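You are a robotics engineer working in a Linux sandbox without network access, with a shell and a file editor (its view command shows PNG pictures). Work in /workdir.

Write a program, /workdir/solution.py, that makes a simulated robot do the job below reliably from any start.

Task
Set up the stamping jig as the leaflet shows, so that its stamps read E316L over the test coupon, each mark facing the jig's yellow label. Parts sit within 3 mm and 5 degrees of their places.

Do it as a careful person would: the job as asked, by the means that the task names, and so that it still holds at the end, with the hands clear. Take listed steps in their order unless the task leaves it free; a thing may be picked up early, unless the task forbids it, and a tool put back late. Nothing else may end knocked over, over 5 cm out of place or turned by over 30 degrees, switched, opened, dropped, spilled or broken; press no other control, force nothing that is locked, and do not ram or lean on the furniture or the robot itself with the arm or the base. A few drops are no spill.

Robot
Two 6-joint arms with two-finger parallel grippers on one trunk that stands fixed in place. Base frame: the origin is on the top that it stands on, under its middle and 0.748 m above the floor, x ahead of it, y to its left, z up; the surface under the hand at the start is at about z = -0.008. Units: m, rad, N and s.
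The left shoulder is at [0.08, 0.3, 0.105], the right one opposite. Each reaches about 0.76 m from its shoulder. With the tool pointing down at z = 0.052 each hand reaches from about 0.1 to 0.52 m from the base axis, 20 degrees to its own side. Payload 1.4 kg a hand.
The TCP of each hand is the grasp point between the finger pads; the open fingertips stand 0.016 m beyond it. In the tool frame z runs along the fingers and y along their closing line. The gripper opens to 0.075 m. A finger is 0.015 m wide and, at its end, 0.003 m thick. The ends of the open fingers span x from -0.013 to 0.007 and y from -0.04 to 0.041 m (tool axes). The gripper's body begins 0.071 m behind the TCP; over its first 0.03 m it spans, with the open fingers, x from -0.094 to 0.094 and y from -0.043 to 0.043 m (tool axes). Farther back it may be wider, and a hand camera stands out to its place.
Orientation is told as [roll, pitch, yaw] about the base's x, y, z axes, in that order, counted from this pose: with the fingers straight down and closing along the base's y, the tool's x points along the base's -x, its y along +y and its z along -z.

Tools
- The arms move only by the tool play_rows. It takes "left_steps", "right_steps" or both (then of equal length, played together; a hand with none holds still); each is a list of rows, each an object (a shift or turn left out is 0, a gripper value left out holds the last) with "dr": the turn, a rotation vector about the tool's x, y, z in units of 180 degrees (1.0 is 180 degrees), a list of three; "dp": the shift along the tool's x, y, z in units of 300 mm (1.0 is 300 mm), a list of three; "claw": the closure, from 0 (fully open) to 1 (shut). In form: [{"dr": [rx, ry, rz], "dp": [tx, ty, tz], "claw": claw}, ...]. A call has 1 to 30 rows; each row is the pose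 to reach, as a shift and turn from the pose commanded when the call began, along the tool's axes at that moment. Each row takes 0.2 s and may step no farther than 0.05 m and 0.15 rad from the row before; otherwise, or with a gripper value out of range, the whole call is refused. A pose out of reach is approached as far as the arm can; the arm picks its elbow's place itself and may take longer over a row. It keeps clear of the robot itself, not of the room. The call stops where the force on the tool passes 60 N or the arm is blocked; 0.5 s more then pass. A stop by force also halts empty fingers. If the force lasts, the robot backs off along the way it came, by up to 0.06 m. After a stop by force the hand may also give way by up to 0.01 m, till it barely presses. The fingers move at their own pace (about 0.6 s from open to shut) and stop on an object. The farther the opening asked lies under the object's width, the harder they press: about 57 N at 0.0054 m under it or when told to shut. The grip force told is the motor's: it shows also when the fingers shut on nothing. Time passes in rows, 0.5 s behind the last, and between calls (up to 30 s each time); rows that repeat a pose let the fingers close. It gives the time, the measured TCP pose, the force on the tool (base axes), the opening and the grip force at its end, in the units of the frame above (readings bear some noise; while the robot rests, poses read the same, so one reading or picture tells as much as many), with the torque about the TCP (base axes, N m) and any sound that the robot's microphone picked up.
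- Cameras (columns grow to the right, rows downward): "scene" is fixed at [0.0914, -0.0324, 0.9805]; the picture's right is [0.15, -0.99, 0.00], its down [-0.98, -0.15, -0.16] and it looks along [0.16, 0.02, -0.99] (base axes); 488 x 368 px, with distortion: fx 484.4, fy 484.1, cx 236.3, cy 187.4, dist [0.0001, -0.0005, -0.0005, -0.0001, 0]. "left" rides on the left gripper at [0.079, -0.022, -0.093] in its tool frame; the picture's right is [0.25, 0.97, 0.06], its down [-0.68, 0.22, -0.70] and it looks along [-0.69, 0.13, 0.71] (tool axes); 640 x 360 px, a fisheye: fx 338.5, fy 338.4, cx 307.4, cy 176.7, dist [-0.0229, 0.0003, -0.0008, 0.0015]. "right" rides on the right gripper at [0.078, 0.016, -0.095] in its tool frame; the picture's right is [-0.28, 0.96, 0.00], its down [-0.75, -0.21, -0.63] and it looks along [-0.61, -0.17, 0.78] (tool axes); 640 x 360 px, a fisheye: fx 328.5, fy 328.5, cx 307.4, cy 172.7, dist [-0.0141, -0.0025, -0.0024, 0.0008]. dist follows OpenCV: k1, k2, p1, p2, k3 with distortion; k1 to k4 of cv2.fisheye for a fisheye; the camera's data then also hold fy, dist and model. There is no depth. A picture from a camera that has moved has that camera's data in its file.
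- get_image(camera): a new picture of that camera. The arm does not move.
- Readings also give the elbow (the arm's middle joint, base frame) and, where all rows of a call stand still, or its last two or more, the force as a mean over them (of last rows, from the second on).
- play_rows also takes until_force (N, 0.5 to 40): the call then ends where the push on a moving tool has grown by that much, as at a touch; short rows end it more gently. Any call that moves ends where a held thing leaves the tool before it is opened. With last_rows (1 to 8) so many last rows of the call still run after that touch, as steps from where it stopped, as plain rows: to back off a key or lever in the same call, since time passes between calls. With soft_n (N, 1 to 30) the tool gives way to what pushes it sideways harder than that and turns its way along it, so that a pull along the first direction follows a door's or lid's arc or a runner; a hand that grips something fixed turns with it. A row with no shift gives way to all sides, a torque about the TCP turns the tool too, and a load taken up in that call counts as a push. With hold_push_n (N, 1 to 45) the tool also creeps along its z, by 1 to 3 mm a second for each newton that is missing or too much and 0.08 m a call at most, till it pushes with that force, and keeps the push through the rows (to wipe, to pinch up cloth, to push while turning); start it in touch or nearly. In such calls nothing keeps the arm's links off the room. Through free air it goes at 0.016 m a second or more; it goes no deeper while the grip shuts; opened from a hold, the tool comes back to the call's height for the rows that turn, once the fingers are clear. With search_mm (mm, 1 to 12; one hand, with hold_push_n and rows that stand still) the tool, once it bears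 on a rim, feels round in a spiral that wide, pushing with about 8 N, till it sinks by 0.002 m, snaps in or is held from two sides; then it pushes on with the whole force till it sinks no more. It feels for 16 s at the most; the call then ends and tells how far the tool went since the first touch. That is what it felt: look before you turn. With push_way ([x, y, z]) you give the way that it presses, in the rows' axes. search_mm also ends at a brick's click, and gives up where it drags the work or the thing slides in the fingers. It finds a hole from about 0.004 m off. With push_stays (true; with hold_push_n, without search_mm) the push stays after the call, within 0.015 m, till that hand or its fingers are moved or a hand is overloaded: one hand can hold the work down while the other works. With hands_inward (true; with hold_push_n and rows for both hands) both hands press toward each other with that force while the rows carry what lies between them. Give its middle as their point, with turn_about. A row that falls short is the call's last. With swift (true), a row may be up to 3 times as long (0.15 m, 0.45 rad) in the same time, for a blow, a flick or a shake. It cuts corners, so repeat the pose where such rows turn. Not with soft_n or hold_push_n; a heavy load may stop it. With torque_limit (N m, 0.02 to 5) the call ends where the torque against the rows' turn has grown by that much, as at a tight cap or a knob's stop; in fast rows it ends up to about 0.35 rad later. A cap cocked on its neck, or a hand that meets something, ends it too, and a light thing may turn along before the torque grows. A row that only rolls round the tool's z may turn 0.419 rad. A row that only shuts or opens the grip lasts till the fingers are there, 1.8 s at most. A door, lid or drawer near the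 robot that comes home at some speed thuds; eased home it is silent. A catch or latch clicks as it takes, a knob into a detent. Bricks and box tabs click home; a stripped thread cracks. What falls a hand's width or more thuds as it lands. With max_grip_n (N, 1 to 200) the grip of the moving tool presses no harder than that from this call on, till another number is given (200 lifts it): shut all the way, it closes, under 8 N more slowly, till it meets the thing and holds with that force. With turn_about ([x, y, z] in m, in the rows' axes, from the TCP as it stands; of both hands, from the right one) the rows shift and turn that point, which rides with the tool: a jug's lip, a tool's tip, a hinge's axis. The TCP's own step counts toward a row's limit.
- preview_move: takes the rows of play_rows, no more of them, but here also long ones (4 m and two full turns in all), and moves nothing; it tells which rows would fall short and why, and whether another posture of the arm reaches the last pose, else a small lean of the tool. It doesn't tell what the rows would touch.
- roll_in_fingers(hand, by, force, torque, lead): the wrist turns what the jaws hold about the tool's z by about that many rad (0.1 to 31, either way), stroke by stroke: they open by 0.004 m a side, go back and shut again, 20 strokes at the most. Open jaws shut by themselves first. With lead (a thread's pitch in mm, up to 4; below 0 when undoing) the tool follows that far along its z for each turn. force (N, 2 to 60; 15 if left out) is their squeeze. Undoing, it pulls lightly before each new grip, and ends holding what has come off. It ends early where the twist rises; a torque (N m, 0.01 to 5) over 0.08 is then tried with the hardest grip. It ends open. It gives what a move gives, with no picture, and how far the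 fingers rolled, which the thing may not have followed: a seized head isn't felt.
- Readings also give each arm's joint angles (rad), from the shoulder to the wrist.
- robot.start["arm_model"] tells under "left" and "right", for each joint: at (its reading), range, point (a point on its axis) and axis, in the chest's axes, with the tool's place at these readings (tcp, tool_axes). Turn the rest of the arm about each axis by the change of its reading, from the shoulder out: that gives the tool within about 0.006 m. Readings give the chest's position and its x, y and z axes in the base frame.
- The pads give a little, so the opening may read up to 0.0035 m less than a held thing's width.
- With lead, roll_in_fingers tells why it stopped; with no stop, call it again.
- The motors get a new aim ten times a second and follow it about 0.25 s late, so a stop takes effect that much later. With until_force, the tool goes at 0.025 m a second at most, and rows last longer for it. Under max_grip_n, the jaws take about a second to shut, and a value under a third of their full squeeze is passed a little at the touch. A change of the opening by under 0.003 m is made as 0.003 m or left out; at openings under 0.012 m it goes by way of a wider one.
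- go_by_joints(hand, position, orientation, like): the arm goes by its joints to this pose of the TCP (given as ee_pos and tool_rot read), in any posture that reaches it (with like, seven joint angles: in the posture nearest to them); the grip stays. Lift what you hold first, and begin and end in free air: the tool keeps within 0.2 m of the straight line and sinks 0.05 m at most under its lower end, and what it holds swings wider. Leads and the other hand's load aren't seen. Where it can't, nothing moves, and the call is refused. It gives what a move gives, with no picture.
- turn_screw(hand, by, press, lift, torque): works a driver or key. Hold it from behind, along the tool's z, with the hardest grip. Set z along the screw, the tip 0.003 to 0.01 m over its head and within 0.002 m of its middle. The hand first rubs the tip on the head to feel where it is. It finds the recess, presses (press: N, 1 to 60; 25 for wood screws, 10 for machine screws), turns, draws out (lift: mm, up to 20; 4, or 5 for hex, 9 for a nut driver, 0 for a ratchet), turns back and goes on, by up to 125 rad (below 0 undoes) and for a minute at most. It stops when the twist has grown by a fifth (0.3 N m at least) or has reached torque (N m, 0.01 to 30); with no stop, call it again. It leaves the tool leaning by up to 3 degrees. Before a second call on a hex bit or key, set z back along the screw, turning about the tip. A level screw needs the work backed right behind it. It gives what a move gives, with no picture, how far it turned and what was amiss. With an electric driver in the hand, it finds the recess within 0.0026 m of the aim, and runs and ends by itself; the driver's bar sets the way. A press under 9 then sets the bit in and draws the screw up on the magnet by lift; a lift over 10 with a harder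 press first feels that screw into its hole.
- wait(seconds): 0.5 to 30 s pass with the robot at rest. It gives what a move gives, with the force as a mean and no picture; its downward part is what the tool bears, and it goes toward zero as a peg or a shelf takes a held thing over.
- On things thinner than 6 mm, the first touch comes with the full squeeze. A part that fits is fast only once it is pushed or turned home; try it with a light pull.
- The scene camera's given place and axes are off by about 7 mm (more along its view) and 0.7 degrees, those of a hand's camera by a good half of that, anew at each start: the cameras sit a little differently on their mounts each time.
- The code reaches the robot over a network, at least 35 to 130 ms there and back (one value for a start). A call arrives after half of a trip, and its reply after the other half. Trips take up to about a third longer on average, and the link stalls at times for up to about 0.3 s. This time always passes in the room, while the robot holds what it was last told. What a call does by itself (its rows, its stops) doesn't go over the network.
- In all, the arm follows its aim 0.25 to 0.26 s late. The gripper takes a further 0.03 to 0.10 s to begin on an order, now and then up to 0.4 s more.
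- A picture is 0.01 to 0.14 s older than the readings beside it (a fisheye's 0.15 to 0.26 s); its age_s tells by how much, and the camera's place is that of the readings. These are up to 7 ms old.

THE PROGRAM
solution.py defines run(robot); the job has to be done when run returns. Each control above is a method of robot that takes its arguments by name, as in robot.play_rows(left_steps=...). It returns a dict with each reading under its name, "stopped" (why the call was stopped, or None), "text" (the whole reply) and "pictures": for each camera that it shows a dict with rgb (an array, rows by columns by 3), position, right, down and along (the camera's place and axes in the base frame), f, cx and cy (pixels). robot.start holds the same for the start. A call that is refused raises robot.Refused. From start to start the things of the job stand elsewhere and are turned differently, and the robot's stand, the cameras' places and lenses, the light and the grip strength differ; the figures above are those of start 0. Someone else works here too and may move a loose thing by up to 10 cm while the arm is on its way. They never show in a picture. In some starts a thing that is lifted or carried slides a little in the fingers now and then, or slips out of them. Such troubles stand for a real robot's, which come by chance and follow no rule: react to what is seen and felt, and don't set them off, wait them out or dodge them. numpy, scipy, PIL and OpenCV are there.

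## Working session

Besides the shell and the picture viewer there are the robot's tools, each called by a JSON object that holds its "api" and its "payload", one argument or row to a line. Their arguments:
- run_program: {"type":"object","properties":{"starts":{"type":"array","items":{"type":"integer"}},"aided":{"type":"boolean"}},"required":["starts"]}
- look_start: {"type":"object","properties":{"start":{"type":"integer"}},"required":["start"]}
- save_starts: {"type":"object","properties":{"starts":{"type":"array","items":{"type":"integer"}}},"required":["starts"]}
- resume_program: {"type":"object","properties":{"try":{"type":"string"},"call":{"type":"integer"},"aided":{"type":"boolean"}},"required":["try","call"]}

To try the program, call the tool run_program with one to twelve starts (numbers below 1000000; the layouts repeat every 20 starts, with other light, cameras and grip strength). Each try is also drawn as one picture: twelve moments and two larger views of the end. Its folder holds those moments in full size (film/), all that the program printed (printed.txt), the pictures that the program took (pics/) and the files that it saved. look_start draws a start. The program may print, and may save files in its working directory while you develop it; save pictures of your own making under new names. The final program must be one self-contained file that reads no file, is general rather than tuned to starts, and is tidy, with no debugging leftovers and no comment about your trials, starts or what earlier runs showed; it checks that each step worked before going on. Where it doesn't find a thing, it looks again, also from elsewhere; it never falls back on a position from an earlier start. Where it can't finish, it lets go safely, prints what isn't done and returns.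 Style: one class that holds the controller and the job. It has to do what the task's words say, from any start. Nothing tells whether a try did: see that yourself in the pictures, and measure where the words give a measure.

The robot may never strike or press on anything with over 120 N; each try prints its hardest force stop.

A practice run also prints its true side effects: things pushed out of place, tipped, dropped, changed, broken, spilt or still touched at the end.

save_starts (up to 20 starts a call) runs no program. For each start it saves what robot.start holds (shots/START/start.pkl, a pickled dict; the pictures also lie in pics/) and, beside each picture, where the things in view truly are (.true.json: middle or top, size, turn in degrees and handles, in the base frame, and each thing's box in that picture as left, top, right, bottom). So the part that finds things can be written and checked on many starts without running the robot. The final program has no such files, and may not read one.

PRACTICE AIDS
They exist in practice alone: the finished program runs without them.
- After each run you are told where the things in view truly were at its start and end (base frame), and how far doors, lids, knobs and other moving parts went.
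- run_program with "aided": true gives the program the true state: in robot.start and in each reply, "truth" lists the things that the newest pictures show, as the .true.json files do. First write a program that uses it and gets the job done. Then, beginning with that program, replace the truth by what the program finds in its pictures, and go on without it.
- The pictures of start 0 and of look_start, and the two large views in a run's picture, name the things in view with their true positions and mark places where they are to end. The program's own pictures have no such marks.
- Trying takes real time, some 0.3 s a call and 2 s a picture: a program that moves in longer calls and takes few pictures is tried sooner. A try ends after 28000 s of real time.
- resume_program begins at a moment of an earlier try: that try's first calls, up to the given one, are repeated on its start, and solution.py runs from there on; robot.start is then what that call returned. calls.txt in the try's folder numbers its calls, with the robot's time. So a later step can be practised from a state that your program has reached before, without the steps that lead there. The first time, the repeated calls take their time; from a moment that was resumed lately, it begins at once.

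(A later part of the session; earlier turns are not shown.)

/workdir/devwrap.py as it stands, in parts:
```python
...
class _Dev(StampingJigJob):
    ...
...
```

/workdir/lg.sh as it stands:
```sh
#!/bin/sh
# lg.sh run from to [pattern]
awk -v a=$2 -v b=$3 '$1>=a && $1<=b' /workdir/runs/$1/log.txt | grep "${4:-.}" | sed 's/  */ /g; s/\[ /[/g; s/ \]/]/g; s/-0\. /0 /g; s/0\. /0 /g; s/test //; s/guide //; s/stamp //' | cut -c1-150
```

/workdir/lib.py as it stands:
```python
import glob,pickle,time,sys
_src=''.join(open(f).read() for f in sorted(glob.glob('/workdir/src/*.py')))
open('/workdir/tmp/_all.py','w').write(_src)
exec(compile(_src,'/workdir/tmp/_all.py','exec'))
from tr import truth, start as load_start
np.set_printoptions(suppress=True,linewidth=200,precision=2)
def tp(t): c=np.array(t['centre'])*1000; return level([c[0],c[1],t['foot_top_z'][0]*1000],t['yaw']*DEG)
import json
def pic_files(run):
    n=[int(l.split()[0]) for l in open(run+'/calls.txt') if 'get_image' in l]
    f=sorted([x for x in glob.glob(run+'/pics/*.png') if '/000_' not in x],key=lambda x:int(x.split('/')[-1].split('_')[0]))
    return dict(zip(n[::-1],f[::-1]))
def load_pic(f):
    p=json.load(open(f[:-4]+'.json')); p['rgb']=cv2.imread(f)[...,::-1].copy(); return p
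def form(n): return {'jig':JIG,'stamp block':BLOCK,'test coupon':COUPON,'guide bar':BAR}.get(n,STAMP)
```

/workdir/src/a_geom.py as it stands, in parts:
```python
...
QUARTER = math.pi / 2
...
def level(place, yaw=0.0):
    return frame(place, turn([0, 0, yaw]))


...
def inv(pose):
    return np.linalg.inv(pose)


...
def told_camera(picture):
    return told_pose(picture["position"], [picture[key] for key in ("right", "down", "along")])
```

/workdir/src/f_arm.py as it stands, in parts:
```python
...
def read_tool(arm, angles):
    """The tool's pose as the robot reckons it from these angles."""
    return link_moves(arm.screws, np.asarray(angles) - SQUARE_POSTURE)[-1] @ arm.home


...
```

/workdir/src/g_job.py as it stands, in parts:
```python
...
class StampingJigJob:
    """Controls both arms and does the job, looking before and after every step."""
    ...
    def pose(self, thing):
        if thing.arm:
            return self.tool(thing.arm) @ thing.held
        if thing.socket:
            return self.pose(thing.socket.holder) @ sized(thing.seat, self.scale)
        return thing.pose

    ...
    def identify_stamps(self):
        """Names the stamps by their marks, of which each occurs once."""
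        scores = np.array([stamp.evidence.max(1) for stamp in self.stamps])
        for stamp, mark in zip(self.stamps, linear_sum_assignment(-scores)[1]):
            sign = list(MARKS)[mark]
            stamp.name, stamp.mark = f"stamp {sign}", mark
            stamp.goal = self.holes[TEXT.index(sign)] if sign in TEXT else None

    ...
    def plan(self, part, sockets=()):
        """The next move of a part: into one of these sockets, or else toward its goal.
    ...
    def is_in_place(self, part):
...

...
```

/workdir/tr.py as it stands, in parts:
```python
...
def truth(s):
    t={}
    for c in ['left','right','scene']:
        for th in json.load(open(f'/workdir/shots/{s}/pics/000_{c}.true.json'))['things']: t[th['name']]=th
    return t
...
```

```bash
        measure(self.look_at(arm, mouth()[:3, 3], yaw_of(mouth() @ inv(part.held) @ DOWN)))
        gaps = [(self.seat_pose(socket) - self.pose(stamp))[:3, 3]
                for stamp in self.others([part]) if stamp.form is STAMP]
        aside = sum((0.5 * gap for gap in gaps if norm(gap) < 30), np.zeros(3))
        require(self.travel(arm, frame(aside) @ mouth(14) @ inv(part.held)),
                f"the {arm.hand} arm was stopped")
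        measure(self.take_view(arm))
        require(self.insert(part, socket), f"the {part.name} did not go in")
        self.let_go(arm)
        part.socket, part.seat = socket, socket.seat
        self.check_seat(arm, part)

    def check_seat(self, arm, part):
        """Makes sure that a part sits right down in its socket; if not, it counts as loose."""
        for view in itertools.chain([self.take_view(arm)], self.look_around(arm, self.top_of(part))):
            self.see(view, part.socket.holder)
            if self.see_seated(view, part, play=8) and self.sits(part):
                return
        part.pose, part.socket, part.found = self.pose(part), None, False
        raise RuntimeError(f"the {part.name} does not sit in its place")

    def sits(self, part):
        slack = 20 if part.socket.holder is self.block else 5
        return is_near(part.socket.seat, part.seat, 3, slack)

    def put_back(self, arm):
        """Stands a held stamp in a free slot; puts anything else down where it was taken."""
        part = arm.load
        slots = [socket for socket in self.free_sockets(part) if socket.holder is self.block]
        move = slots and self.plan(part, slots)
        if move:
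            with contextlib.suppress(RuntimeError):
                self.put(part, move.socket, move.quarter)
        if arm.load:
            self.travel(arm, lifted(part.pose @ inv(part.held), 20))
            self.lower(arm, 20)
            self.let_go(arm)
            part.found = False

    # ------------------------------------------------------------ the steps

    def is_in_place(self, part):
        return part.socket is part.goal and 0 in self.goal_quarters(part)

    def prepare(self):
        """Finds the jig and the stamps, and calibrates cameras and arms on the way."""
        for arm in self.arms:
            measured = self.measure_mount(arm, arm.lens)
            self.park(arm)
            if not measured:
                self.measure_mount(arm, self.take_picture(arm.hand))
        left, right = self.arms
        self.locate(self.jig)
        self.survey(left, self.jig, (-70, -20, 30, 80))
        self.survey(right, self.jig)
        self.locate(self.block)
        self.survey(right, self.block)
        self.identify_stamps()

    def advance(self, part):
        """Does the next thing that brings a part nearer to its place."""
        for thing in (self.jig, self.root(part)):
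            if not thing.found:
                self.locate(thing)
        move = self.plan(part)
        if move and part.arm:
            self.put(part, move.socket, move.quarter)
        elif move:
            self.pick(part, move.arm, move.grasp)
        elif part.arm:
            self.put_back(part.arm)
        else:
            self.root(part).found = False
            raise RuntimeError(f"no hand can bring the {part.name} to its place")

    def set_parts(self, parts):
        """Brings the parts to their places, starting over on each step that goes wrong."""
        for _ in range(12 + 5 * len(parts)):
            waiting = [part for part in parts if not self.is_in_place(part)]
            if not waiting:
                return
            begun = [part for part in waiting if not part.socket]
            try:
                self.advance(begun[0] if begun else min(waiting, key=self.turn_in_row))
            except RuntimeError as trouble:
                print(f"Trying again: {trouble}.")
        require(all(map(self.is_in_place, parts)), "too many tries went wrong")

    def run(self):
        try:
            self.prepare()
            self.set_parts([self.coupon])
            self.set_parts([self.bar])
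            self.set_parts([stamp for stamp in self.stamps if stamp.goal])
        except (RuntimeError, LookupError, self.robot.Refused) as trouble:
            print(f"Stopped: {trouble}.")
        for arm in self.arms:
            if arm.load:
                self.put_back(arm)
        for arm in self.arms:
            self.park(arm)


def run(robot):
    StampingJigJob(robot).run()
E
cat > devwrap.py <<'E'


# ======== practice logging (not part of the final program)
import pickle as _pk, time as _tm, traceback as _tb, builtins as _b
np.set_printoptions(suppress=True, linewidth=220, precision=1)
class _Dev(StampingJigJob):
    def __init__(s, robot):
        s.f=open('log.txt','w'); s.n=0; s.depth=0; s.fits=[]; s.nv=None; s.t0=_tm.process_time(); s.truth={}; s.scores=[]; s.quiet=False; s.states={}; s.plays=[]
        outer=s
        class P:
            start=robot.start; Refused=robot.Refused
            def __getattr__(p,k):
                def call(**kw):
                    try: r=getattr(robot,k)(**kw)
                    except robot.Refused as e: outer.log('!!REFUSED',k,e); raise
                    outer.n+=1
                    if r.get('stopped') or 'as far as' in r['text']: outer.log('!!STOP',k,(r['stopped'] or r['text'][r['text'].find('chest axes'):][60:400]).replace('\n',' | ')[:200])
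                    for l in r['text'].split('\n'):
                        if 'sound' in l or 'heard' in l: outer.log('!!SOUND',l)
                    for t in r.get('truth') or []: outer.truth[t['name']]=t
                    if 'clock' in r: outer.last=r
                    if k=='get_image' and not outer.nv: outer.log(list(r))
                    return r
                return call
        super().__init__(P())
    def log(s,*a): _b.print(f'{s.n:4d}'+' '*(1+s.depth),*a,file=s.f,flush=True)
    def take_picture(s,c):
        p=super().take_picture(c); s.nv=f'{s.n:03d}_{c}'; p['id']=s.nv; return p
    def take_view(s,arm):
        v=super().take_view(arm); s.states[s.n]=dict(camera=v.camera,screens=v.screens,hand=v.hand,table=s.table,scale=s.scale,truth=dict(s.truth),
            things=[(t.name,s.root(t).found,s.pose(t) if s.root(t).pose is not None else None,t.socket and t.socket.name,t.seat,t.mark) for t in s.things]); return v
    def fit(s,view,things,pose,prior,least=TRACKED,**k):
        f=super().fit(view,things,pose,prior,-9,**k)
        s.scores.append(round(float(f.score),2) if f else None)
        if f: s.fits.append((view.picture['id'],things[0].name,[(t.name,s.pose_in(things[0],t)) for t in things],s.scale,f.seen,f.score,inv(view.camera)@pose,s.screens(view,things).astype('f4'),view.camera))
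        return f if f and f.score>least else None
    def d(s,a,b):
        e=untwist(inv(a)@b); return np.r_[e[:3],e[3:]/DEG]
    def see_loose(s,view,thing,*a,**k):
        b=thing.pose; s.scores=[]; s.quiet=True
        try: super().see_loose(view,thing,*a,**k)
        finally: s.quiet=False; s.log('see' if thing.found else '!!see',thing.name,s.scores[0],s.scores[1:] and max(x or 0 for x in s.scores[1:]) or '',s.d(b,thing.pose))
    def see_seated(s,view,thing,play=1.0):
        s.scores=[]; r=super().see_seated(view,thing,play)
        if 'from' not in thing.name: s.log('seat' if r else '?seat',thing.name,*s.scores,s.d(thing.socket.seat,thing.seat),'CHECK' if play>2 else '')
        return r
    def see_load(s,view,arm,**k):
        p=arm.load; b=p.held; s.scores=[]; r=super().see_load(view,arm,**k); s.log('load' if r else '?load',s.scores,s.d(np.eye(4),p.held@inv(b)),'foot',(p.held-b)[:3,3],'open',round(arm.opening,1)); return r
    def recognise(s,view,thing,**k):
        if s.quiet: return super().recognise(view,thing,**k)
        s.scores=[]; f=super().recognise(view,thing,**k); s.log('recognise',thing.name,s.scores,f and s.d(np.eye(4),f.pose)); return f
    def settle(s,arm,goal,carried,tol):
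        n=s.n; b=s.d(goal,s.tool(arm)@carried); r=super().settle(arm,goal,carried,tol); s.log('settle',r,s.n-n,b,'->',s.d(goal,s.tool(arm)@carried),'droop',(arm.droop*1000).round(),(arm.friction*1000).round()); return r
    def insert(s,part,socket): s.sock=socket; return super().insert(part,socket)
    def lower(s,arm,h):
        p=arm.load; g=s.seat_pose(s.sock); b=s.d(g,s.pose(p)); super().lower(arm,h); e=s.d(g,s.pose(p))
        s.log('LOWER','in' if e[2]<.4*s.sock.depth else 'BLOCKED',p.name,b,'->',e,'F',s.last[arm.hand+'_contact_force'][2])
    def turn_in_row(s,st):
        s.quiet=True
        try: return super().turn_in_row(st)
        finally: s.quiet=False
    def plan(s,part,*a):
        t=_tm.process_time(); m=super().plan(part,*a)
        if not s.quiet: s.log('plan',part.name,m and (m.arm.hand,round(float(m.cost),1),m.socket.name,int(m.quarter),'tilt',round(math.asin(m.grasp[2,0])/DEG),'k',round(yaw_of(m.grasp@DOWN)/QUARTER)),round(_tm.process_time()-t,1))
        return m
    def survey(s,arm,*a):
        r=super().survey(arm,*a); s.log('calib',round(s.table,1),round(s.scale,3),arm.offsets/DEG); return r
    def finish_log(s):
        for t in s.stamps:
            if t.mark is not None: e=t.evidence/max(t.evidence.max(),1e-9); s.log(t.name,t.socket and t.socket.name,(e[t.mark]*100).round(),round(np.delete(e,t.mark,0).max(),2))
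        s.log('cpu',round(_tm.process_time()-s.t0)); _pk.dump(s.fits,open('fits.pkl','wb')); _pk.dump(s.states,open('states.pkl','wb'))
def _wrap(name):
    def m(s,*a,**k):
        s.log(name.upper(),*[x.name for x in a if hasattr(x,'name')]); s.depth+=1
        try: return getattr(StampingJigJob,name)(s,*a,**k)
        finally: s.depth-=1
    if hasattr(StampingJigJob,name): setattr(_Dev,name,m)
for _n in('pick','put','locate','check_seat','put_back','find_stamp','hang','inspect'): _wrap(_n)
def _main(j): j.run()
def run(robot):
    global print
    j=_Dev(robot)
    def print(*a): j.log('!!PRINT',*a); _b.print(*a)
    try: _main(j)
    except Exception: j.log(_tb.format_exc()); raise
    finally: j.finish_log()
E
cat > build.sh <<'E'
#!/bin/sh
# build.sh [final | extra.py]
cd /workdir; cat src/*.py > solution.py; [ "$1" = final ] || cat devwrap.py $1 >> solution.py; python3 -c "import solution"
E
./build.sh; cat tr.py | head -30; python3 -c "
from tr import *
t=truth(3); print({k:(v['centre'],v['yaw']) for k,v in t.items()}); print(t['red stamp'])"
```

```text
import json,pickle
def truth(s):
    t={}
    for c in ['left','right','scene']:
        for th in json.load(open(f'/workdir/shots/{s}/pics/000_{c}.true.json'))['things']: t[th['name']]=th
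    return t
def start(s): return pickle.load(open(f'/workdir/shots/{s}/start.pkl','rb'))Traceback (most recent call last):
  File "<string>", line 3, in <module>
    t=truth(3); print({k:(v['centre'],v['yaw']) for k,v in t.items()}); print(t['red stamp'])
                                      ~^^^^^^^
KeyError: 'yaw'
```

```bash
cd /workdir && cat > tplan.py <<'E'
from lib import *
COL=dict(zip('red blue yellow green white orange pink purple'.split(),range(8)))
def setup(s):
    st=load_start(s); T=truth(s); st.setdefault('stopped',None); j=StampingJigJob(Record(start=st))
    for a in j.arms: a.mount=inv(read_tool(a,a.angles))@told_camera(a.lens)
    j.scale=T['test coupon']['size'][0]/.110
    for th,n in((j.jig,'stamping jig base'),(j.block,'stamp block'),(j.coupon,'test coupon'),(j.bar,'guide bar')): th.pose=tp(T[n]); th.found=True
    j.table=j.jig.pose[2,3]; rng=np.random.default_rng(s)
    for stp,m in zip(j.stamps,rng.permutation(8)): stp.evidence[m,rng.integers(4)]=1
    j.identify_stamps(); return j
if __name__=='__main__':
  for s in map(int,sys.argv[1:]):
    try: j=setup(s)
    except KeyError as e: print(s,'no truth',e); continue
    out=[]; t=time.time()
    for parts in ([j.coupon],[j.bar],[x for x in j.stamps if x.goal]):
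        for _ in range(14):
            w=[p for p in parts if not j.is_in_place(p)]
            if not w: break
            p=min(w,key=j.turn_in_row); m=j.plan(p)
            if not m: out.append('FAIL '+p.name); break
            side=(level((0,0,0),m.quarter*QUARTER)@m.grasp)[0,0]; hid=''
            if m.socket.holder is j.bar:
                i=int(m.socket.name[-1])+int(np.sign(side)); hid='*' if abs(side)>.5 and any(x.socket and x.socket.name==f'hole {i}' for x in j.stamps) else ''
            out.append(f"{p.name[-1]}{m.arm.hand[0]}{'' if m.socket is p.goal else '>'+m.socket.name[0]+m.socket.name[-1]}:{m.cost:.0f}{hid}")
            p.socket,p.seat=m.socket,m.socket.seat; p.evidence=np.roll(p.evidence,m.quarter,1)
    print(s,*out,round(time.time()-t))
E
(python3 tplan.py $(seq 0 19) > tmp/p1.txt 2>&1 & python3 tplan.py $(seq 20 39) > tmp/p2.txt 2>&1; wait); cat tmp/p1.txt tmp/p2.txt
```

```text
0 nl:1 rl:3 3r:2 6r:2 1r:3* Lr:4 Er:3 3
1 nl:1 rl:3 1r:2 6r:3* 3r:4 Er:4 Lr:4 4
2 nl:1 rl:3 Lr>h0:5 Er:4 1r:3 6r:5 Lr:5* 3r:4* 7
3 nl:1 rl:3 1r>s2:5 6r>s6:6 Er>h4:7 Ll:4 3l:5 1l:4 El:5 6r:4* 17
4 nl:1 rl:3 Lr:3 6r:4 1r:3 3r:3 Er:3 4
5 nl:1 rl:3 3r:4 Er:3* 6r:3 Ll:5* 1r:4* 4
6 nl:1 rl:3 6l:2 Ll:3* 1l:2* 3l:3* El:2* 5
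7 nl:1 rl:3 Lr>s4:5 Lr:3 6r:4 1r:4 Er:2 3r:3* 8
8 nl:1 rl:4 Er:3 3r:4 1r:5 Lr:2 6r:3* 4
9 nl:1 rl:3 Er:3 3r:4 1r:4 6r:2* Lr:3 4
10 nl:1 rl:3 Er:5 3l:4 1r:4 Lr:4 6r:4* 3
11 nl:1 rl:3 1r>s5:5 6l:3 Lr:5 1r:4 Er:3 3r:4 7
12 nl:1 rl:3 1r>s4:6 Lr:3 6r:4 1l:4 Er:7 3r:8 8
13 nl:1 rl:3 Lr:5 3r:5 1r:5 6r:6 El:4 4
14 nl:1 rl:4 Er:2 3r:3 1r:2* 6r:2* Lr:2* 4
15 nl:1 rl:3 El:4 3r:5 1l:4 6r:4 Ll:4 4
16 nl:1 rl:3 6r>s3:6 El:3 Ll:5 6l:5 1l:7 3l:4 7
17 nl:1 rl:4 6r:3 Lr:4* 1r:3 Er:3 3r:3* 4
18 nl:1 rl:3 Er>s2:5 Lr>s3:5 6r>s7:5 Lr:3 6r:4 1l:5 3l:6 Er:5 18
19 nl:1 rl:3 Lr:2 1r:2 3r:2* Er:2* 6r:3* 4
20 nl:1 rl:3 Lr:2 1r:2 Er:2 3r:3* 6r:3* 3
21 nl:1 rl:3 3r:3 6r:2 Lr:4* 1r:3 Er:4 4
22 nl:1 rl:3 1r>s3:4 6r:3 Lr:6 1r:4 3l:3* Er:3 8
23 nl:1 rl:3 6r>s1:4 6l:2 1l:4 El:3 3l:6* Lr:4 8
24 nl:1 rl:3 Lr:2 6r:4 1r:3 Er:2 3r:3* 4
25 nl:1 rl:3 Lr:5 1r:3 3r:3* 6r:5* Er:4 4
26 nl:1 rl:3 El:2 6l:2 1l:2* 3l:4 Ll:4 5
27 nl:1 rl:3 Er:5 6r:3 Lr:4 1r:4 3r:3* 4
28 nl:1 rl:4 Er:3 3r:3 1r:3 Lr:2 6r:3* 3
29 nl:1 rl:3 Lr:3 6r:3 1r:4 3r:3 Er:3* 4
30 nl:1 rl:3 Lr>s4:5 Er:4 3r:4 1r:4 Lr:3 6r:4* 6
31 nl:1 rl:3 3r>s2:5 Lr:3 6r:4 1r:4 3r:4 Er:4 7
32 nl:1 rl:3 Lr:3 3r:8 6r:5 1r:5 El:4 3
33 nl:1 rl:3 6r>s4:6 Lr:4 6r:4 1r:5 3r:3 Er:3 7
34 nl:1 rl:4 6r:2 Lr:2* Er:2 1r:2* 3r:3 4
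35 nl:1 rl:3 3r:8 Er:5 1r:6 6l:4 Lr:5 4
36 nl:1 rl:3 3l>s4:5 El:2 3l:3 6l:5 1l:3* Ll:4 7
37 nl:1 rl:4 1r:5 6r:5 Lr:5 3r:3 Er:3 3
38 nl:1 rl:3 1r>s2:5 Lr>s5:5 Lr:3 6l:4 1r:4 3r:6 El:4 10
39 nl:1 rl:3 Er:2 3r:3 6r:2 1r:3* Lr:4 4
```

{"api": "run_program", "payload": {
  "starts": [0,3,6,12],
  "aided": true
}}

```text
start 0: the program crashed; ended at 674 s after 307 calls; force stops 0; side effects: none; picture: runs/011_start0/film.png
truly, at the start (base frame, m): stamping jig base middle [0.247, 0.008, 0.023], turned -7.0 degrees; test coupon middle [0.223, 0.258, 0.014], turned 99.0 degrees; guide bar middle [0.314, 0.25, 0.021], turned -85.0 degrees; green stamp middle [0.277, -0.173, 0.034], turned 81.0 degrees; white stamp middle [0.27, -0.215, 0.034], turned 81.0 degrees; blue stamp middle [0.337, -0.226, 0.034], turned 81.0 degrees; yellow stamp middle [0.291, -0.087, 0.034], turned 81.0 degrees; red stamp middle [0.351, -0.141, 0.034], turned 81.0 degrees; pink stamp middle [0.344, -0.184, 0.034], turned -99.0 degrees; turntable base middle [0.45, 0.416, 0.039], turned -112.0 degrees; guide board middle [0.274, 0.234, 0.001], turned -90.0 degrees; stamp block middle [0.314, -0.157, 0.006], turned -99.0 degrees; purple stamp middle [0.284, -0.13, 0.034], turned -99.0 degrees; orange stamp middle [0.358, -0.098, 0.034], turned -99.0 degrees; leaflet middle [0.557, 0.108, 0.125], turned -82.0 degrees; blanket middle [0.227, 0.623, 0.014], its own corners [[0.146, 0.607, -0.005], [0.258, 0.561, -0.007], [0.326, 0.544, -0.007], [0.267, 0.719, -0.007]], 18% lying open
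truly, at the end (base frame, m): stamping jig base middle [0.247, 0.008, 0.023], turned -7.0 degrees; test coupon middle [0.247, 0.008, 0.024], turned 173.0 degrees; guide bar middle [0.247, 0.008, 0.039], turned -6.0 degrees; green stamp middle [0.266, 0.006, 0.067], turned -6.0 degrees; white stamp middle [0.285, 0.004, 0.067], turned -6.0 degrees; blue stamp middle [0.228, 0.01, 0.067], turned -7.0 degrees; yellow stamp middle [0.247, 0.008, 0.067], turned -5.0 degrees; red stamp middle [0.351, -0.141, 0.034], turned 81.0 degrees; purple stamp middle [0.284, -0.13, 0.034], turned -99.0 degrees; orange stamp middle [0.358, -0.098, 0.034], turned -99.0 degrees; guide board middle [0.274, 0.234, 0.001], turned -90.0 degrees; pink stamp middle [0.344, -0.184, 0.034], turned -99.0 degrees; stamp block middle [0.314, -0.157, 0.006], turned -99.0 degrees; leaflet middle [0.557, 0.108, 0.125], turned -82.0 degrees
Trying again: the stamp 1 does not sit in its place.
Traceback (most recent call last):
  File "solution.py", line 1587, in run
    try: _main(j)
         ~~~~~^^^
  File "solution.py", line 1582, in _main
    def _main(j): j.run()
                  ~~~~~^^
  File "solution.py", line 1492, in run
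    self.set_parts([stamp for stamp in self.stamps if stamp.goal])
    ~~~~~~~~~~~~~~^^^^^^^^^^^^^^^^^^^^^^^^^^^^^^^^^^^^^^^^^^^^^^^^
  File "solution.py", line 1482, in set_parts
    self.advance(begun[0] if begun else min(waiting, key=self.turn_in_row))
    ~~~~~~~~~~~~^^^^^^^^^^^^^^^^^^^^^^^^^^^^^^^^^^^^^^^^^^^^^^^^^^^^^^^^^^^
  File "solution.py", line 1462, in advance
    self.locate(thing)
    ~~~~~~~~~~~^^^^^^^
  File "solution.py", line 1578, in m
    try: return getattr(StampingJigJob,name)(s,*a,**k)
                ~~~~~~~~~~~~~~~~~~~~~~~~~~~~^^^^^^^^^^
  File "solution.py", line 1175, in locate
    fit = view and self.recognise(view, thing)
                   ~~~~~~~~~~~~~~^^^^^^^^^^^^^
  File "solution.py", line 1554, in recognise
    s.scores=[]; f=super().recognise(view,thing,**k); s.log('recognise',thing.name,s.scores,f and s.d(np.eye(4),f.pose)); return f
                   ~~~~~~~~~~~~~~~~~^^^^^^^^^^^^^^^^
  File "solution.py", line 1081, in recognise
    family, poses = self.family(thing), self.guesses(view, thing)
                                        ~~~~~~~~~~~~^^^^^^^^^^^^^
  File "solution.py", line 1066, in guesses
    poses = [guess.pose for guess in thing.spot(view, foot, self.scale)]
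                                     ~~~~~~~~~~^^^^^^^^^^^^^^^^^^^^^^^^
TypeError: 'NoneType' object is not callable

start 3: the program did not end by itself; ended at 18186 s after 16551 calls; force stops 0; side effects: st white is still touched; picture: runs/011_start3/film.png
truly, at the start (base frame, m): stamping jig base middle [0.336, 0.101, 0.031], turned -104.0 degrees; test coupon middle [0.255, 0.346, 0.024], turned 83.0 degrees; guide bar middle [0.317, 0.332, 0.029], turned -81.0 degrees; green stamp middle [0.231, -0.028, 0.043], turned 82.0 degrees; white stamp middle [0.218, -0.121, 0.043], turned -5.0 degrees; blue stamp middle [0.211, -0.167, 0.043], turned 172.0 degrees; yellow stamp middle [0.296, -0.084, 0.043], turned 82.0 degrees; red stamp middle [0.283, -0.177, 0.043], turned 83.0 degrees; guide board middle [0.282, 0.334, 0.008], turned -107.0 degrees; pink stamp middle [0.29, -0.131, 0.043], turned -98.0 degrees; turntable base middle [0.507, 0.461, 0.045], turned -145.0 degrees; stamp block middle [0.257, -0.102, 0.013], turned -98.0 degrees; leaflet middle [0.577, 0.091, 0.13], turned -92.0 degrees; orange stamp middle [0.303, -0.038, 0.043], turned -98.0 degrees; purple stamp middle [0.224, -0.074, 0.043], turned -98.0 degrees; blanket middle [0.388, 0.709, 0.019], its own corners [[0.306, 0.716, 0.0], [0.401, 0.642, -0.002], [0.463, 0.607, -0.002], [0.452, 0.791, -0.002]], 18% lying open
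truly, at the end (base frame, m): stamping jig base middle [0.339, 0.111, 0.031], turned -116.0 degrees; test coupon middle [0.339, 0.11, 0.031], turned -116.0 degrees; guide bar middle [0.339, 0.11, 0.048], turned -116.0 degrees; green stamp middle [0.33, 0.091, 0.078], turned -116.0 degrees; white stamp middle [0.247, -0.044, 0.07], turned 170.0 degrees; blue stamp middle [0.348, 0.129, 0.078], turned -116.0 degrees; yellow stamp middle [0.339, 0.11, 0.078], turned -116.0 degrees; red stamp middle [0.357, 0.148, 0.078], turned -116.0 degrees; purple stamp middle [0.224, -0.074, 0.043], turned -98.0 degrees; orange stamp middle [0.302, -0.038, 0.043], turned -98.0 degrees; stamp block middle [0.257, -0.102, 0.013], turned -98.0 degrees; pink stamp middle [0.29, -0.131, 0.043], turned -98.0 degrees; leaflet middle [0.577, 0.091, 0.13], turned -92.0 degrees; guide board middle [0.282, 0.334, 0.008], turned -107.0 degrees
Trying again: the stamp L did not go in.
Trying again: the stamp L did not go in.
Trying again: the stamp L did not go in.
Trying again: the stamp L did not go in.
Trying again: the stamp L did not go in.
Trying again: the stamp L did not go in.
Trying again: the stamp L did not go in.
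Trying again: the stamp L did not go in.
Trying again: the stamp L did not go in.
Trying again: the stamp L did not go in.
Trying again: the stamp L did not go in.
Trying again: the stamp L did not go in.
Trying again: the stamp L did not go in.
Trying again: the stamp L did not go in.
Trying again: the stamp L did not go in.
Trying again: the stamp L did not go in.
Trying again: the stamp L did not go in.
Trying again: the stamp L did not go in.
Trying again: the stamp L did not go in.
Trying again: the stamp L did not go in.
Trying again: the stamp L did not go in.
Trying again: the stamp L did not go in.
Trying again: the stamp L did not go in.
Trying again: the stamp L did not go in.
Stopped: too many tries went wrong.

start 6: the program ran to its end; ended at 763 s after 368 calls; force stops 0; side effects: none; picture: runs/011_start6/film.png
truly, at the start (base frame, m): stamping jig base middle [0.279, 0.168, 0.028], turned -131.0 degrees; test coupon middle [0.416, 0.361, 0.023], turned -134.0 degrees; guide bar middle [0.452, 0.319, 0.028], turned 42.0 degrees; green stamp middle [0.235, 0.018, 0.039], turned -125.0 degrees; white stamp middle [0.18, -0.046, 0.039], turned 50.0 degrees; blue stamp middle [0.153, -0.078, 0.039], turned -44.0 degrees; yellow stamp middle [0.257, -0.056, 0.039], turned 50.0 degrees; red stamp middle [0.203, -0.121, 0.039], turned 50.0 degrees; guide board middle [0.445, 0.333, 0.008], turned -134.0 degrees; pink stamp middle [0.23, -0.088, 0.039], turned -130.0 degrees; orange stamp middle [0.285, -0.024, 0.039], turned -130.0 degrees; stamp block middle [0.219, -0.051, 0.012], turned -130.0 degrees; leaflet middle [0.558, -0.003, 0.13], turned -126.0 degrees; purple stamp middle [0.208, -0.014, 0.039], turned -130.0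 degrees; turntable base middle [0.72, 0.441, 0.041], turned -87.0 degrees; blanket middle [0.632, 0.653, 0.019], its own corners [[0.558, 0.69, 0.001], [0.619, 0.585, -0.001], [0.663, 0.53, -0.001], [0.722, 0.705, -0.001]], 18% lying open
truly, at the end (base frame, m): stamping jig base middle [0.279, 0.168, 0.028], turned -131.0 degrees; test coupon middle [0.279, 0.168, 0.029], turned -131.0 degrees; guide bar middle [0.279, 0.168, 0.043], turned 49.0 degrees; green stamp middle [0.266, 0.154, 0.071], turned -131.0 degrees; white stamp middle [0.255, 0.14, 0.071], turned -131.0 degrees; blue stamp middle [0.291, 0.182, 0.071], turned -131.0 degrees; yellow stamp middle [0.279, 0.168, 0.071], turned -131.0 degrees; red stamp middle [0.304, 0.196, 0.071], turned -131.0 degrees; guide board middle [0.445, 0.333, 0.008], turned -134.0 degrees; pink stamp middle [0.23, -0.088, 0.039], turned -130.0 degrees; stamp block middle [0.219, -0.051, 0.012], turned -130.0 degrees; orange stamp middle [0.285, -0.024, 0.039], turned -130.0 degrees; purple stamp middle [0.208, -0.014, 0.039], turned -130.0 degrees

start 12: the program ran to its end; ended at 564 s after 181 calls; force stops 0; side effects: none; picture: runs/011_start12/film.png
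truly, at the start (base frame, m): stamping jig base middle [0.315, 0.067, 0.026], turned -70.0 degrees; test coupon middle [0.228, 0.271, 0.019], turned 99.0 degrees; guide bar middle [0.313, 0.266, 0.024], turned 75.0 degrees; green stamp middle [0.409, -0.183, 0.038], turned 111.0 degrees; white stamp middle [0.326, -0.166, 0.038], turned 111.0 degrees; blue stamp middle [0.294, -0.08, 0.038], turned 111.0 degrees; yellow stamp middle [0.376, -0.098, 0.038], turned 111.0 degrees; red stamp middle [0.342, -0.209, 0.038], turned 111.0 degrees; pink stamp middle [0.393, -0.14, 0.038], turned -69.0 degrees; guide board middle [0.269, 0.278, 0.003], turned -81.0 degrees; stamp block middle [0.351, -0.132, 0.008], turned -69.0 degrees; purple stamp middle [0.31, -0.123, 0.038], turned -69.0 degrees; leaflet middle [0.579, 0.149, 0.126], turned -76.0 degrees; orange stamp middle [0.36, -0.055, 0.038], turned -69.0 degrees; turntable base middle [0.443, 0.538, 0.04], turned -113.0 degrees; blanket middle [0.21, 0.658, 0.015], its own corners [[0.131, 0.637, -0.004], [0.246, 0.598, -0.006], [0.315, 0.586, -0.006], [0.244, 0.756, -0.006]], 18% lying open
truly, at the end (base frame, m): stamping jig base middle [0.315, 0.067, 0.026], turned -70.0 degrees; test coupon middle [0.228, 0.271, 0.019], turned 99.0 degrees; guide bar middle [0.313, 0.266, 0.024], turned 75.0 degrees; green stamp middle [0.409, -0.183, 0.038], turned 111.0 degrees; white stamp middle [0.326, -0.166, 0.038], turned 111.0 degrees; blue stamp middle [0.294, -0.08, 0.038], turned 111.0 degrees; yellow stamp middle [0.376, -0.098, 0.038], turned 111.0 degrees; red stamp middle [0.342, -0.209, 0.038], turned 111.0 degrees; guide board middle [0.269, 0.278, 0.003], turned -81.0 degrees; turntable base middle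 [0.443, 0.538, 0.04], turned -113.0 degrees; purple stamp middle [0.31, -0.123, 0.038], turned -69.0 degrees; stamp block middle [0.351, -0.132, 0.008], turned -69.0 degrees; pink stamp middle [0.393, -0.14, 0.038], turned -69.0 degrees; orange stamp middle [0.36, -0.055, 0.038], turned -69.0 degrees; leaflet middle [0.579, 0.149, 0.126], turned -76.0 degrees
Trying again: no hand can bring the test coupon to its place.
Trying again: the test coupon is not where it was.
Trying again: the test coupon is not where it was.
Trying again: the test coupon is not where it was.
Trying again: the test coupon is not where it was.
Trying again: the test coupon is not where it was.
Trying again: the test coupon is not where it was.
Trying again: the test coupon is not where it was.
Trying again: the test coupon is not where it was.
Trying again: the test coupon is not where it was.
Trying again: the test coupon is not where it was.
Trying again: the test coupon is not where it was.
Trying again: no hand can bring the test coupon to its place.
Trying again: the test coupon is not where it was.
Trying again: the test coupon is not where it was.
Trying again: the test coupon is not where it was.
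Trying again: the test coupon is not where it was.
Stopped: too many tries went wrong.
```

```bash
cd /workdir; du -sh runs/011*; df -h . | tail -1; ./lg.sh 011_start12 0 62; echo; ./lg.sh 011_start3 0 800 'LOWER\|!!\|plan\|calib' | head -50
```

```text
37M	runs/011_start0
31M	runs/011_start12
417M	runs/011_start3
42M	runs/011_start6
/dev/vda        252G  2.5G   79G   4% /
 6 LOCATE jig
 7 ['stopped', 'text', 'taken', 'truth', 'pictures']
 10 recognise jig [0.36, 0.34, 0.24, 0.24, 0.29] [308. 57.1 -5.6 -1.2 -1.2 -71.9]
 12 recognise jig [0.45, 0.45, 0.27, 0.12, 0.13, 0.34] [309.1 55.1 -5. -1.1 -1. -71.7]
 14 recognise jig [0.34, 0.34, 0.24, 0.23, 0.17, 0.3] [311.7 56.7 -6.4 -2. -1.5 -71.4]
 16 recognise jig [0.44, 0.44, 0.19, 0.17, 0.2, 0.36] [307.6 72.6 -0.1 0.6 0.3 -71.6]
 18 recognise jig [0.45, 0.45, 0.18, 0.27, 0.34, 0.34] [308.9 68.4 -6.3 0.3 0.3 -71.5]
 20 recognise jig [0.46, 0.46, 0.23, 0.26, 0.1, 0.36] [308.9 67.5 -5.5 0.5 0.5 -72.3]
 20 calib -5.9 1.012 [0 -0.4 -0.1 1.6 1.1 0.1]
 25 recognise jig [0.47, 0.47, 0.1, 0.3, 0.14, 0.37] [307. 70.3 -8.8 -0.7 1.9 -69.7]
 27 recognise jig [0.43, 0.43, 0.25, 0.21, 0.22, 0.32] [313.7 67.3 -7.2 0 -0.1 -70.6]
 29 recognise jig [0.44, 0.44, 0.22, 0.15, 0.14, 0.34] [316.4 69.5 -8.6 0.2 -1. -68.9]
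 29 calib -8.1 1.024 [0.7 -0.4 -0.3 0.1 1.2 -1.2]
 29 LOCATE block
 35 recognise block [0.32, 0.49, 0.24, 0.38, 0.32, 0.38, 0.25, 0.41] [350.3 -132.1 -9.9 -0.6 0.2 112.5]
 37 recognise block [0.46, 0.46, 0.29, 0.35, 0.34, 0.34, 0.34, 0.27, 0.25] [349.3 -132.6 -11. -0.6 0.4 112.5]
 39 recognise block [0.48, 0.49, 0.48, 0.47, 0.35, 0.35, 0.47, 0.25, 0.22] [349.3 -131.7 -10.8 -0.2 0 112.5]
 41 recognise block [0.46, 0.24, 0.46, 0.35, 0.27, 0.31, 0.35, 0.19, 0.35] [354. -129.1 -10 -0.4 0.3 113.]
 43 recognise block [0.36, 0.36, 0.31, 0.28, 0.16, 0.31, 0.26, 0.22, 0.2] [353.9 -131.1 -10.6 -0.8 0.2 112.9]
 43 calib -10.2 1.023 [0.2 0.8 -1.7 0.5 0.8 -2.2]
 43 LOCATE coupon
 49 recognise coupon [0.12, 0.27, 0.13, 0.33] [474.4 349.5 -0.6 1.7 -3.5 28.9]
 52 recognise coupon [0.27, 0.22, 0.13, 0.09, 0.21] None
 54 recognise coupon [0.24, 0.06, 0.09, 0.09, 0.48] [518.1 29.9 0.7 -1.5 1.4 104.1]
 58 recognise coupon [None, 0.04, 0.07, 0.12, 0.01] None
 60 recognise coupon [None, 0.12, 0.16, 0.14, 0.09] None
 62 recognise coupon [None, 0.1, 0.05, 0.06, 0.03] None

 20 calib 0.3 1.042 [0 -0.6 -1.3 -0.3 -1.5 -2.2]
 29 calib -3.0 1.046 [0 -0.8 0 0.3 3.5 0.7]
 42 calib -5.2 1.047 [-0.3 -0.2 -0.5 0.3 3.2 -0.1]
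 49 plan coupon ('left', 1.2, 'pocket', 0, 'tilt', 0, 'k', 0) 0.2
 60 plan coupon ('left', 0.6, 'pocket', 0, 'tilt', 0, 'k', 0) 0.0
 71 LOWER BLOCKED coupon [-0.1 0.1 12.1 -0.5 0 -0.2] -> [-3.7 1.5 7.8 0 1.1 -0.2] F 6.4
 77 LOWER in coupon [0.3 -0.6 14.4 -0.5 -0.1 0.3] -> [0.6 0 0.4 -0.2 -0.2 0.3] F -1.7
 89 plan bar ('left', 3.4, 'pins', 2, 'tilt', 0, 'k', 2) 0.2
 100 plan bar ('left', 1.8, 'pins', 2, 'tilt', 0, 'k', -2) 0.0
 154 LOWER in bar [0 0.4 31.2 -1.4 -0.5 -0.] -> [-0.7 0 3.1 -1.4 -0.3 -0.] F -1.0
 159 plan E ('right', 6.7, 'hole 4', 3, 'tilt', -15, 'k', -1) 1.1
 175 plan E ('right', 5.7, 'hole 4', 3, 'tilt', -14, 'k', -1) 0.7
 183 LOWER in E [-0.5 -0.3 24.1 0.1 -0.1 0.3] -> [-0.8 0 -0.3 0.1 -0.3 0.2] F 2.4
 188 plan 1 ('right', 5.2, 'slot 2', 1, 'tilt', -5, 'k', -1) 1.2
 200 plan 1 ('right', 4.4, 'slot 2', 1, 'tilt', -5, 'k', -1) 0.7
 213 LOWER in 1 [-0.3 0 30.8 0.3 -0.2 -0.7] -> [-0.6 0.2 0.7 0.2 -0.3 -0.8] F 2.8
 218 plan 1 ('left', 3.7, 'hole 2', 3, 'tilt', -15, 'k', 2) 0.1
 234 plan 1 ('left', 1.3, 'hole 2', 3, 'tilt', -13, 'k', -2) 0.0
 244 LOWER in 1 [0.1 0.4 25.3 -0.3 -0.4 0.7] -> [0.3 -0.8 2.7 -0.4 -0.5 0.7] F 2.2
 249 plan E ('left', 3.2, 'hole 0', 1, 'tilt', -10, 'k', 0) 0.1
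 263 plan E ('left', 1.2, 'hole 0', 1, 'tilt', -9, 'k', 0) 0.0
 284 LOWER in E [-0.2 -0.3 23.4 -1.6 0 0.3] -> [0.5 -2.9 2.7 -1.5 -0.4 0.3] F 1.6
 289 plan 3 ('left', 8.5, 'hole 1', 3, 'tilt', -25, 'k', 2) 0.1
 305 plan 3 ('left', 3.7, 'hole 1', 3, 'tilt', -25, 'k', 2) 0.0
 316 LOWER in 3 [0.2 0.2 23.8 0.8 -0.3 0.4] -> [-0.5 -1.6 2.7 0.9 -0.4 0.4] F 3.8
 326 plan 6 ('left', 6.5, 'hole 3', 0, 'tilt', 0, 'k', 2) 0.2
 338 plan 6 ('left', 3.0, 'hole 3', 0, 'tilt', 1, 'k', 2) 0.0
 348 LOWER in 6 [0.4 -0.3 24. 0.3 0.2 -0.3] -> [0.5 -0.4 4.6 0.5 0.1 -0.3] F 3.9
 358 plan L ('left', 4.2, 'hole 4', 1, 'tilt', 10, 'k', 1) 0.2
 370 plan L ('left', 2.4, 'hole 4', 1, 'tilt', 10, 'k', 1) 0.0
 383 LOWER BLOCKED L [-0.2 0.3 23.5 0.3 0.5 0.7] -> [1.4 0.7 8.2 1.1 -0.1 0.7] F 4.5
 391 LOWER BLOCKED L [0 0.2 24.8 0.3 0.5 0.2] -> [1.7 0.8 9. 0.9 0 0.2] F 4.5
 397 LOWER BLOCKED L [0.7 -0.6 24.9 0 0.3 0.4] -> [1.1 0 9.1 0.6 -0.1 0.5] F 4.5
 458 LOWER BLOCKED L [0.3 0.5 24.9 -0.5 0.4 -0.1] -> [2.1 1.7 12.6 0.6 -0.2 -0.1] F 4.6
 513 LOWER BLOCKED L [2.1 -0.1 25.8 -0.7 0.9 -0.] -> [3.6 2. 13.8 0.6 0.5 -0.1] F 4.9
 578 LOWER BLOCKED L [1.9 -0.1 24.5 -1.5 1.5 0.1] -> [1.9 -0.3 12.8 -0.5 1.2 0.2] F 7.8
 589 LOWER BLOCKED L [1.8 0.1 23.9 -0.5 -0.4 -0.3] -> [2.1 0.7 13.1 0.6 -0.8 -0.1] F 8.4
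 669 LOWER BLOCKED L [2.2 0 25.1 -0.1 1.7 0.] -> [3.3 1. 13.8 1.2 1.3 -0.1] F 5.0
 671 !!PRINT Trying again: the L did not go in.
 671 plan L ('left', 2.3, 'hole 4', 0, 'tilt', 10, 'k', 2) 0.0
 735 LOWER BLOCKED L [1.9 -0.1 24.1 0.4 1.6 -0.1] -> [2.6 -0.1 14. 1.5 1.2 -0.2] F 7.8
```

```bash
cd /workdir
./lg.sh 011_start3 365 392; ./lg.sh 011_start3 0 365 'jig' | awk '{print}' | grep -v " -\?0[. ][0-9]\?\]$" | head -20; ./lg.sh 011_start12 62 84; ./lg.sh 011_start0 290 320 | head -24; python3 - <<'E'
import glob,os
fs=sorted(glob.glob('/workdir/runs/011_start3/pics/*'))
n=[int(l.split()[0]) for l in open('/workdir/runs/011_start3/calls.txt') if 'get_image' in l]
print(len(fs),len(n),fs[:8],fs[-3:],[ (i,c) for i,c in enumerate(n) if 370<c<400]); print(os.listdir('/workdir/runs/011_start3'))
E
```

```text
 365 settle True 1 [3.8 0.9 -8.8 -0.6 0.2 -0.5] -> [0.5 0.9 -1.4 -0.4 -0.5 0.2] droop [1. -6. 10 -8. 0 -1.] [4. 13. 6. 6. 6. 7.]
 367 see block 0.46 [-0.2 1.6 -0.1 0.2 0 -0.1]
 367 seat L 0.32 [0.5 -0.3 0.1 -0.2 -0.4 2.4] 
 367 settle True 0 [0.9 0.4 -0.5 -0.4 -0.4 0.4] -> [0.9 0.4 -0.5 -0.4 -0.4 0.4] droop [0 -5. 10 -8. 4. 0.] [4. 13. 6. 6. 6. 7.]
 370 load [0.29, 0.34] [-0.6 0 -0.7 -0.2 -0.3 -0.1] foot [-1.1 0.3 -0.8] open 12.0
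 370 plan L ('left', 2.4, 'hole 4', 1, 'tilt', 10, 'k', 1) 0.0
 370 PUT L hole 4
 374 see jig 0.39 0.4 [0.6 1.8 4.5 0.5 0.2 0.5]
 374 seat bar 0.41 [0 0.2 0.1 0 0 -0.] 
 374 load [0.35, 0.35] [0.1 0 0.3 0.2 -0.4 -0.] foot [-0.5 -0.3 0.2] open 12.0
 377 see jig 0.32 0.33 [-0.6 -3. -3.1 -0.6 0.1 -0.9]
 377 seat bar 0.41 [-0.2 0 0 0 0 -0.1] 
 377 load [0.32, 0.33] [0 0.1 -0.3 -0.2 -0.1 -0.2] foot [-0.2 0.3 -0.3] open 12.0
 378 settle True 0 [0.1 -0.2 0.2 0.3 0.4 -0.2] -> [0.1 -0.2 0.2 0.3 0.4 -0.2] droop [-1. -6. 5. -7. -5. -2.] [4. 13. 6. 6. 6. 7.]
 379 see jig 0.34 [-1. -0.2 -0.6 -0.1 0.2 0.4]
 379 seat bar 0.38 [-0.1 0 0 0 0 -0.1] 
 379 load [0.36, 0.39] [0.2 -0.1 -0.2 0.2 -0.1 -0.2] foot [0 -0.3 -0.2] open 12.0
 381 settle True 2 [0.8 0 1.2 0.6 0.3 -0.3] -> [-0.2 0 -0.8 0.5 0.5 0.2] droop [-1. -7. 5. -6. -4. -2.] [4. 13. 6. 6. 6. 7.]
 382 see jig 0.33 [0 -0.4 -0.2 0 0.1 -0.3]
 382 seat bar 0.41 [-0.1 0 0.1 0 0 -0.1] 
 382 load [0.35, 0.36] [0.1 -0.1 -0.2 -0.2 0 -0.2] foot [0.2 0.2 -0.2] open 12.0
 383 LOWER BLOCKED L [-0.2 0.3 23.5 0.3 0.5 0.7] -> [1.4 0.7 8.2 1.1 -0.1 0.7] F 4.5
 384 load [0.37, 0.42] [0.3 -0.1 -0.4 0.1 0.2 -0.1] foot [0.5 -0.2 -0.4] open 12.0
 386 see jig 0.35 0.34 [0.5 -0.1 1. -0.1 0 0.2]
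 386 seat bar 0.38 [0.1 0 0 0 0 -0.] 
 386 load [0.39, 0.41] [0.1 -0.1 -0.1 -0.1 -0.2 -0.2] foot [-0.1 0.1 -0.2] open 12.0
 389 settle True 2 [0.1 -1.7 -0.2 -0.1 0.3 -0.1] -> [-0.3 -0.2 0.2 0.2 0.4 -0.1] droop [-2. -6. -4. -3. -6. -0.] [4. 13. 6. 6. 6. 7.]
 390 see jig 0.34 [-0.3 -0.3 -0.4 0 0 -0.1]
 390 seat bar 0.36 [0.1 0 0 0 0 -0.] 
 390 load [0.36, 0.39] [0.2 0 -0.3 0.1 -0.1 -0.2] foot [0 -0.1 -0.3] open 12.0
 391 LOWER BLOCKED L [0 0.2 24.8 0.3 0.5 0.2] -> [1.7 0.8 9. 0.9 0 0.2] F 4.5
 6 LOCATE jig
 10 recognise jig [0.51, 0.19, 0.14, 0.23, 0.39] [330.3 113.9 2. 1. 2.7 -104.4]
 12 recognise jig [0.53, 0.52, 0.15, 0.18, 0.14, 0.42] [327.4 109.9 0.9 0.9 3.1 -104.3]
 14 recognise jig [0.4, 0.4, 0.29, 0.08, 0.17, 0.35] [335.2 115.6 0.7 1.2 2.3 -104.6]
 16 recognise jig [0.5, 0.49, 0.21, 0.1, 0.3, 0.36] [333.4 101.4 1.5 -0.5 0.9 -104.5]
 18 recognise jig [0.5, 0.49, 0.11, 0.15, 0.1, 0.37] [339. 97.3 -1.6 0 0.1 -104.4]
 20 recognise jig [0.49, 0.49, 0.21, 0.24, 0.09, 0.41] [337.4 96.6 -0.8 -0.7 0.5 -104.8]
 25 recognise jig [0.44, 0.44, 0.16, 0.19, 0.27, 0.33] [322.5 105.2 -9. -1.7 3.9 -102.7]
 27 recognise jig [0.36, 0.36, 0.22, 0.13, 0.2, 0.29] [340.4 92.2 -1.5 -0.5 0 -105.7]
 29 recognise jig [0.32, 0.33, 0.24, 0.26, 0.13, 0.24] [341.4 93. -3. 1. -1.2 -104.4]
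 251 see jig 0.31 0.32 [-0.1 1.1 2.9 0.2 -0.7 -2.]
 266 see jig 0.37 0.39 [-2.2 1.9 -0.7 -0.4 0.8 1.4]
 62 recognise coupon [None, 0.1, 0.05, 0.06, 0.03] None
 64 recognise coupon [0.4, 0.1, 0.1, 0.13, 0.09] None
 68 recognise coupon [0.32, 0.26, 0.11, 0.13, 0.09] [524.7 10.4 18.9 -0.5 0.4 104.4]
 71 recognise coupon [0.48, 0.06, 0.45, 0.2, 0.25] [502.3 9. 28.4 1.5 1.1 106.]
 71 plan coupon None 0.1
 71 !!PRINT Trying again: no hand can bring the coupon to its place.
 71 LOCATE coupon
 73 recognise coupon [0.42, 0.27, 0.07, 0.3, 0.2] [501.6 11.9 30.5 0.3 -0.3 105.9]
 75 recognise coupon [0.51, 0.07, 0.07, 0.24, 0.27] [497.5 9.5 31.9 1.8 -0.6 107.1]
 75 plan coupon ('left', 6.3, 'pocket', 2, 'tilt', -25, 'k', 2) 0.0
 75 PICK coupon
 77 !!see coupon 0.28 0.54 [-14.6 -27.1 -28.8 -0.9 1.1 -1.4]
 77 !!PRINT Trying again: the coupon is not where it was.
 77 LOCATE coupon
 79 recognise coupon [0.5, 0.1, 0.08, 0.08, 0.22] [521.8 5.8 11.7 0.2 -2.2 106.7]
 81 recognise coupon [0.48, 0.08, 0.2, 0.44, 0.11] [513.5 4.4 18.4 -1.8 -3.3 106.1]
 81 plan coupon ('left', 5.6, 'pocket', 2, 'tilt', -25, 'k', 2) 0.0
 81 PICK coupon
 83 !!see coupon 0.31 0.54 [1.1 -12. -16.7 2.1 0 -0.2]
 83 !!PRINT Trying again: the coupon is not where it was.
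 83 LOCATE coupon
 290 see jig 0.32 [-0.3 0.3 0.3 0.1 0.1 -0.1]
 290 seat bar 0.32 [-0.2 -0.2 0 -0.1 0 0.1] 
 290 load [0.27, 0.29] [0 0 0 0 0 -0.2] foot [0 0 -0.] open 10.8
 291 LOWER in 1 [0.6 0.1 22.3 0.3 1.2 1.8] -> [-1.5 -0.3 2. 0.5 1.6 1.8] F -0.6
 292 load [0.24, 0.25] [0.2 0 0.1 -0.1 0 -0.] foot [0.2 0.1 0.1] open 10.8
 295 CHECK_SEAT 1
 296 see jig 0.27 [-0.4 0.2 -0.9 0.1 0.2 -0.2]
 296 seat bar 0.32 [-0.1 -0.2 0 0 0 0.2] 
 296 seat 1 0.43 [-0.3 -2.5 0.2 -0.1 -5.4 -9.6] CHECK
 298 see jig 0.25 [0.6 0.1 -0.9 0 -0.2 0.1]
 298 seat bar 0.22 [-0.1 -0.1 0 -0.1 0 0.] 
 298 seat 1 0.34 [1.4 0.7 0.1 -0.1 -1.1 -12.] CHECK
 300 see jig 0.28 [1.8 1.1 1.5 0.7 0 -0.2]
 300 seat bar 0.31 [-0.2 0 0.1 0.1 0 0.1] 
 300 seat 1 0.4 [-0.1 -0.6 3.2 0.9 -1.7 -3.9] CHECK
 302 see jig 0.28 [-0.2 2.1 0.7 -0.5 0.1 0.2]
 302 seat bar 0.36 [-0.2 -0.2 0 0.1 0 -0.] 
 302 seat 1 0.36 [0.1 0.4 3.8 3. -0.3 4.] CHECK
 302 !!PRINT Trying again: the 1 does not sit in its place.
 302 LOCATE 1
 307 Traceback (most recent call last):
 307 3 hole 1 [100 27. 71. 19.] 0.68
 307 8 slot 1 [97. 35. 100 35.] 0.44
 307 E slot 2 [100 23. 54. 23.] 0.59
2214 1104 ['/workdir/runs/011_start3/pics/000_left.json', '/workdir/runs/011_start3/pics/000_left.png', '/workdir/runs/011_start3/pics/000_right.json', '/workdir/runs/011_start3/pics/000_right.png', '/workdir/runs/011_start3/pics/000_scene.json', '/workdir/runs/011_start3/pics/000_scene.png', '/workdir/runs/011_start3/pics/009_scene.json', '/workdir/runs/011_start3/pics/009_scene.png'] ['/workdir/runs/011_start3/pics/9987_left.png', '/workdir/runs/011_start3/pics/9990_left.json', '/workdir/runs/011_start3/pics/9990_left.png'] [(109, 374), (110, 377), (111, 379), (112, 382), (113, 384), (114, 386), (115, 390), (116, 393), (117, 396), (118, 399)]
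['log.txt', 'film', 'calls.txt', 'solution.py', 'printed.txt', 'pics', 'film.png']
```

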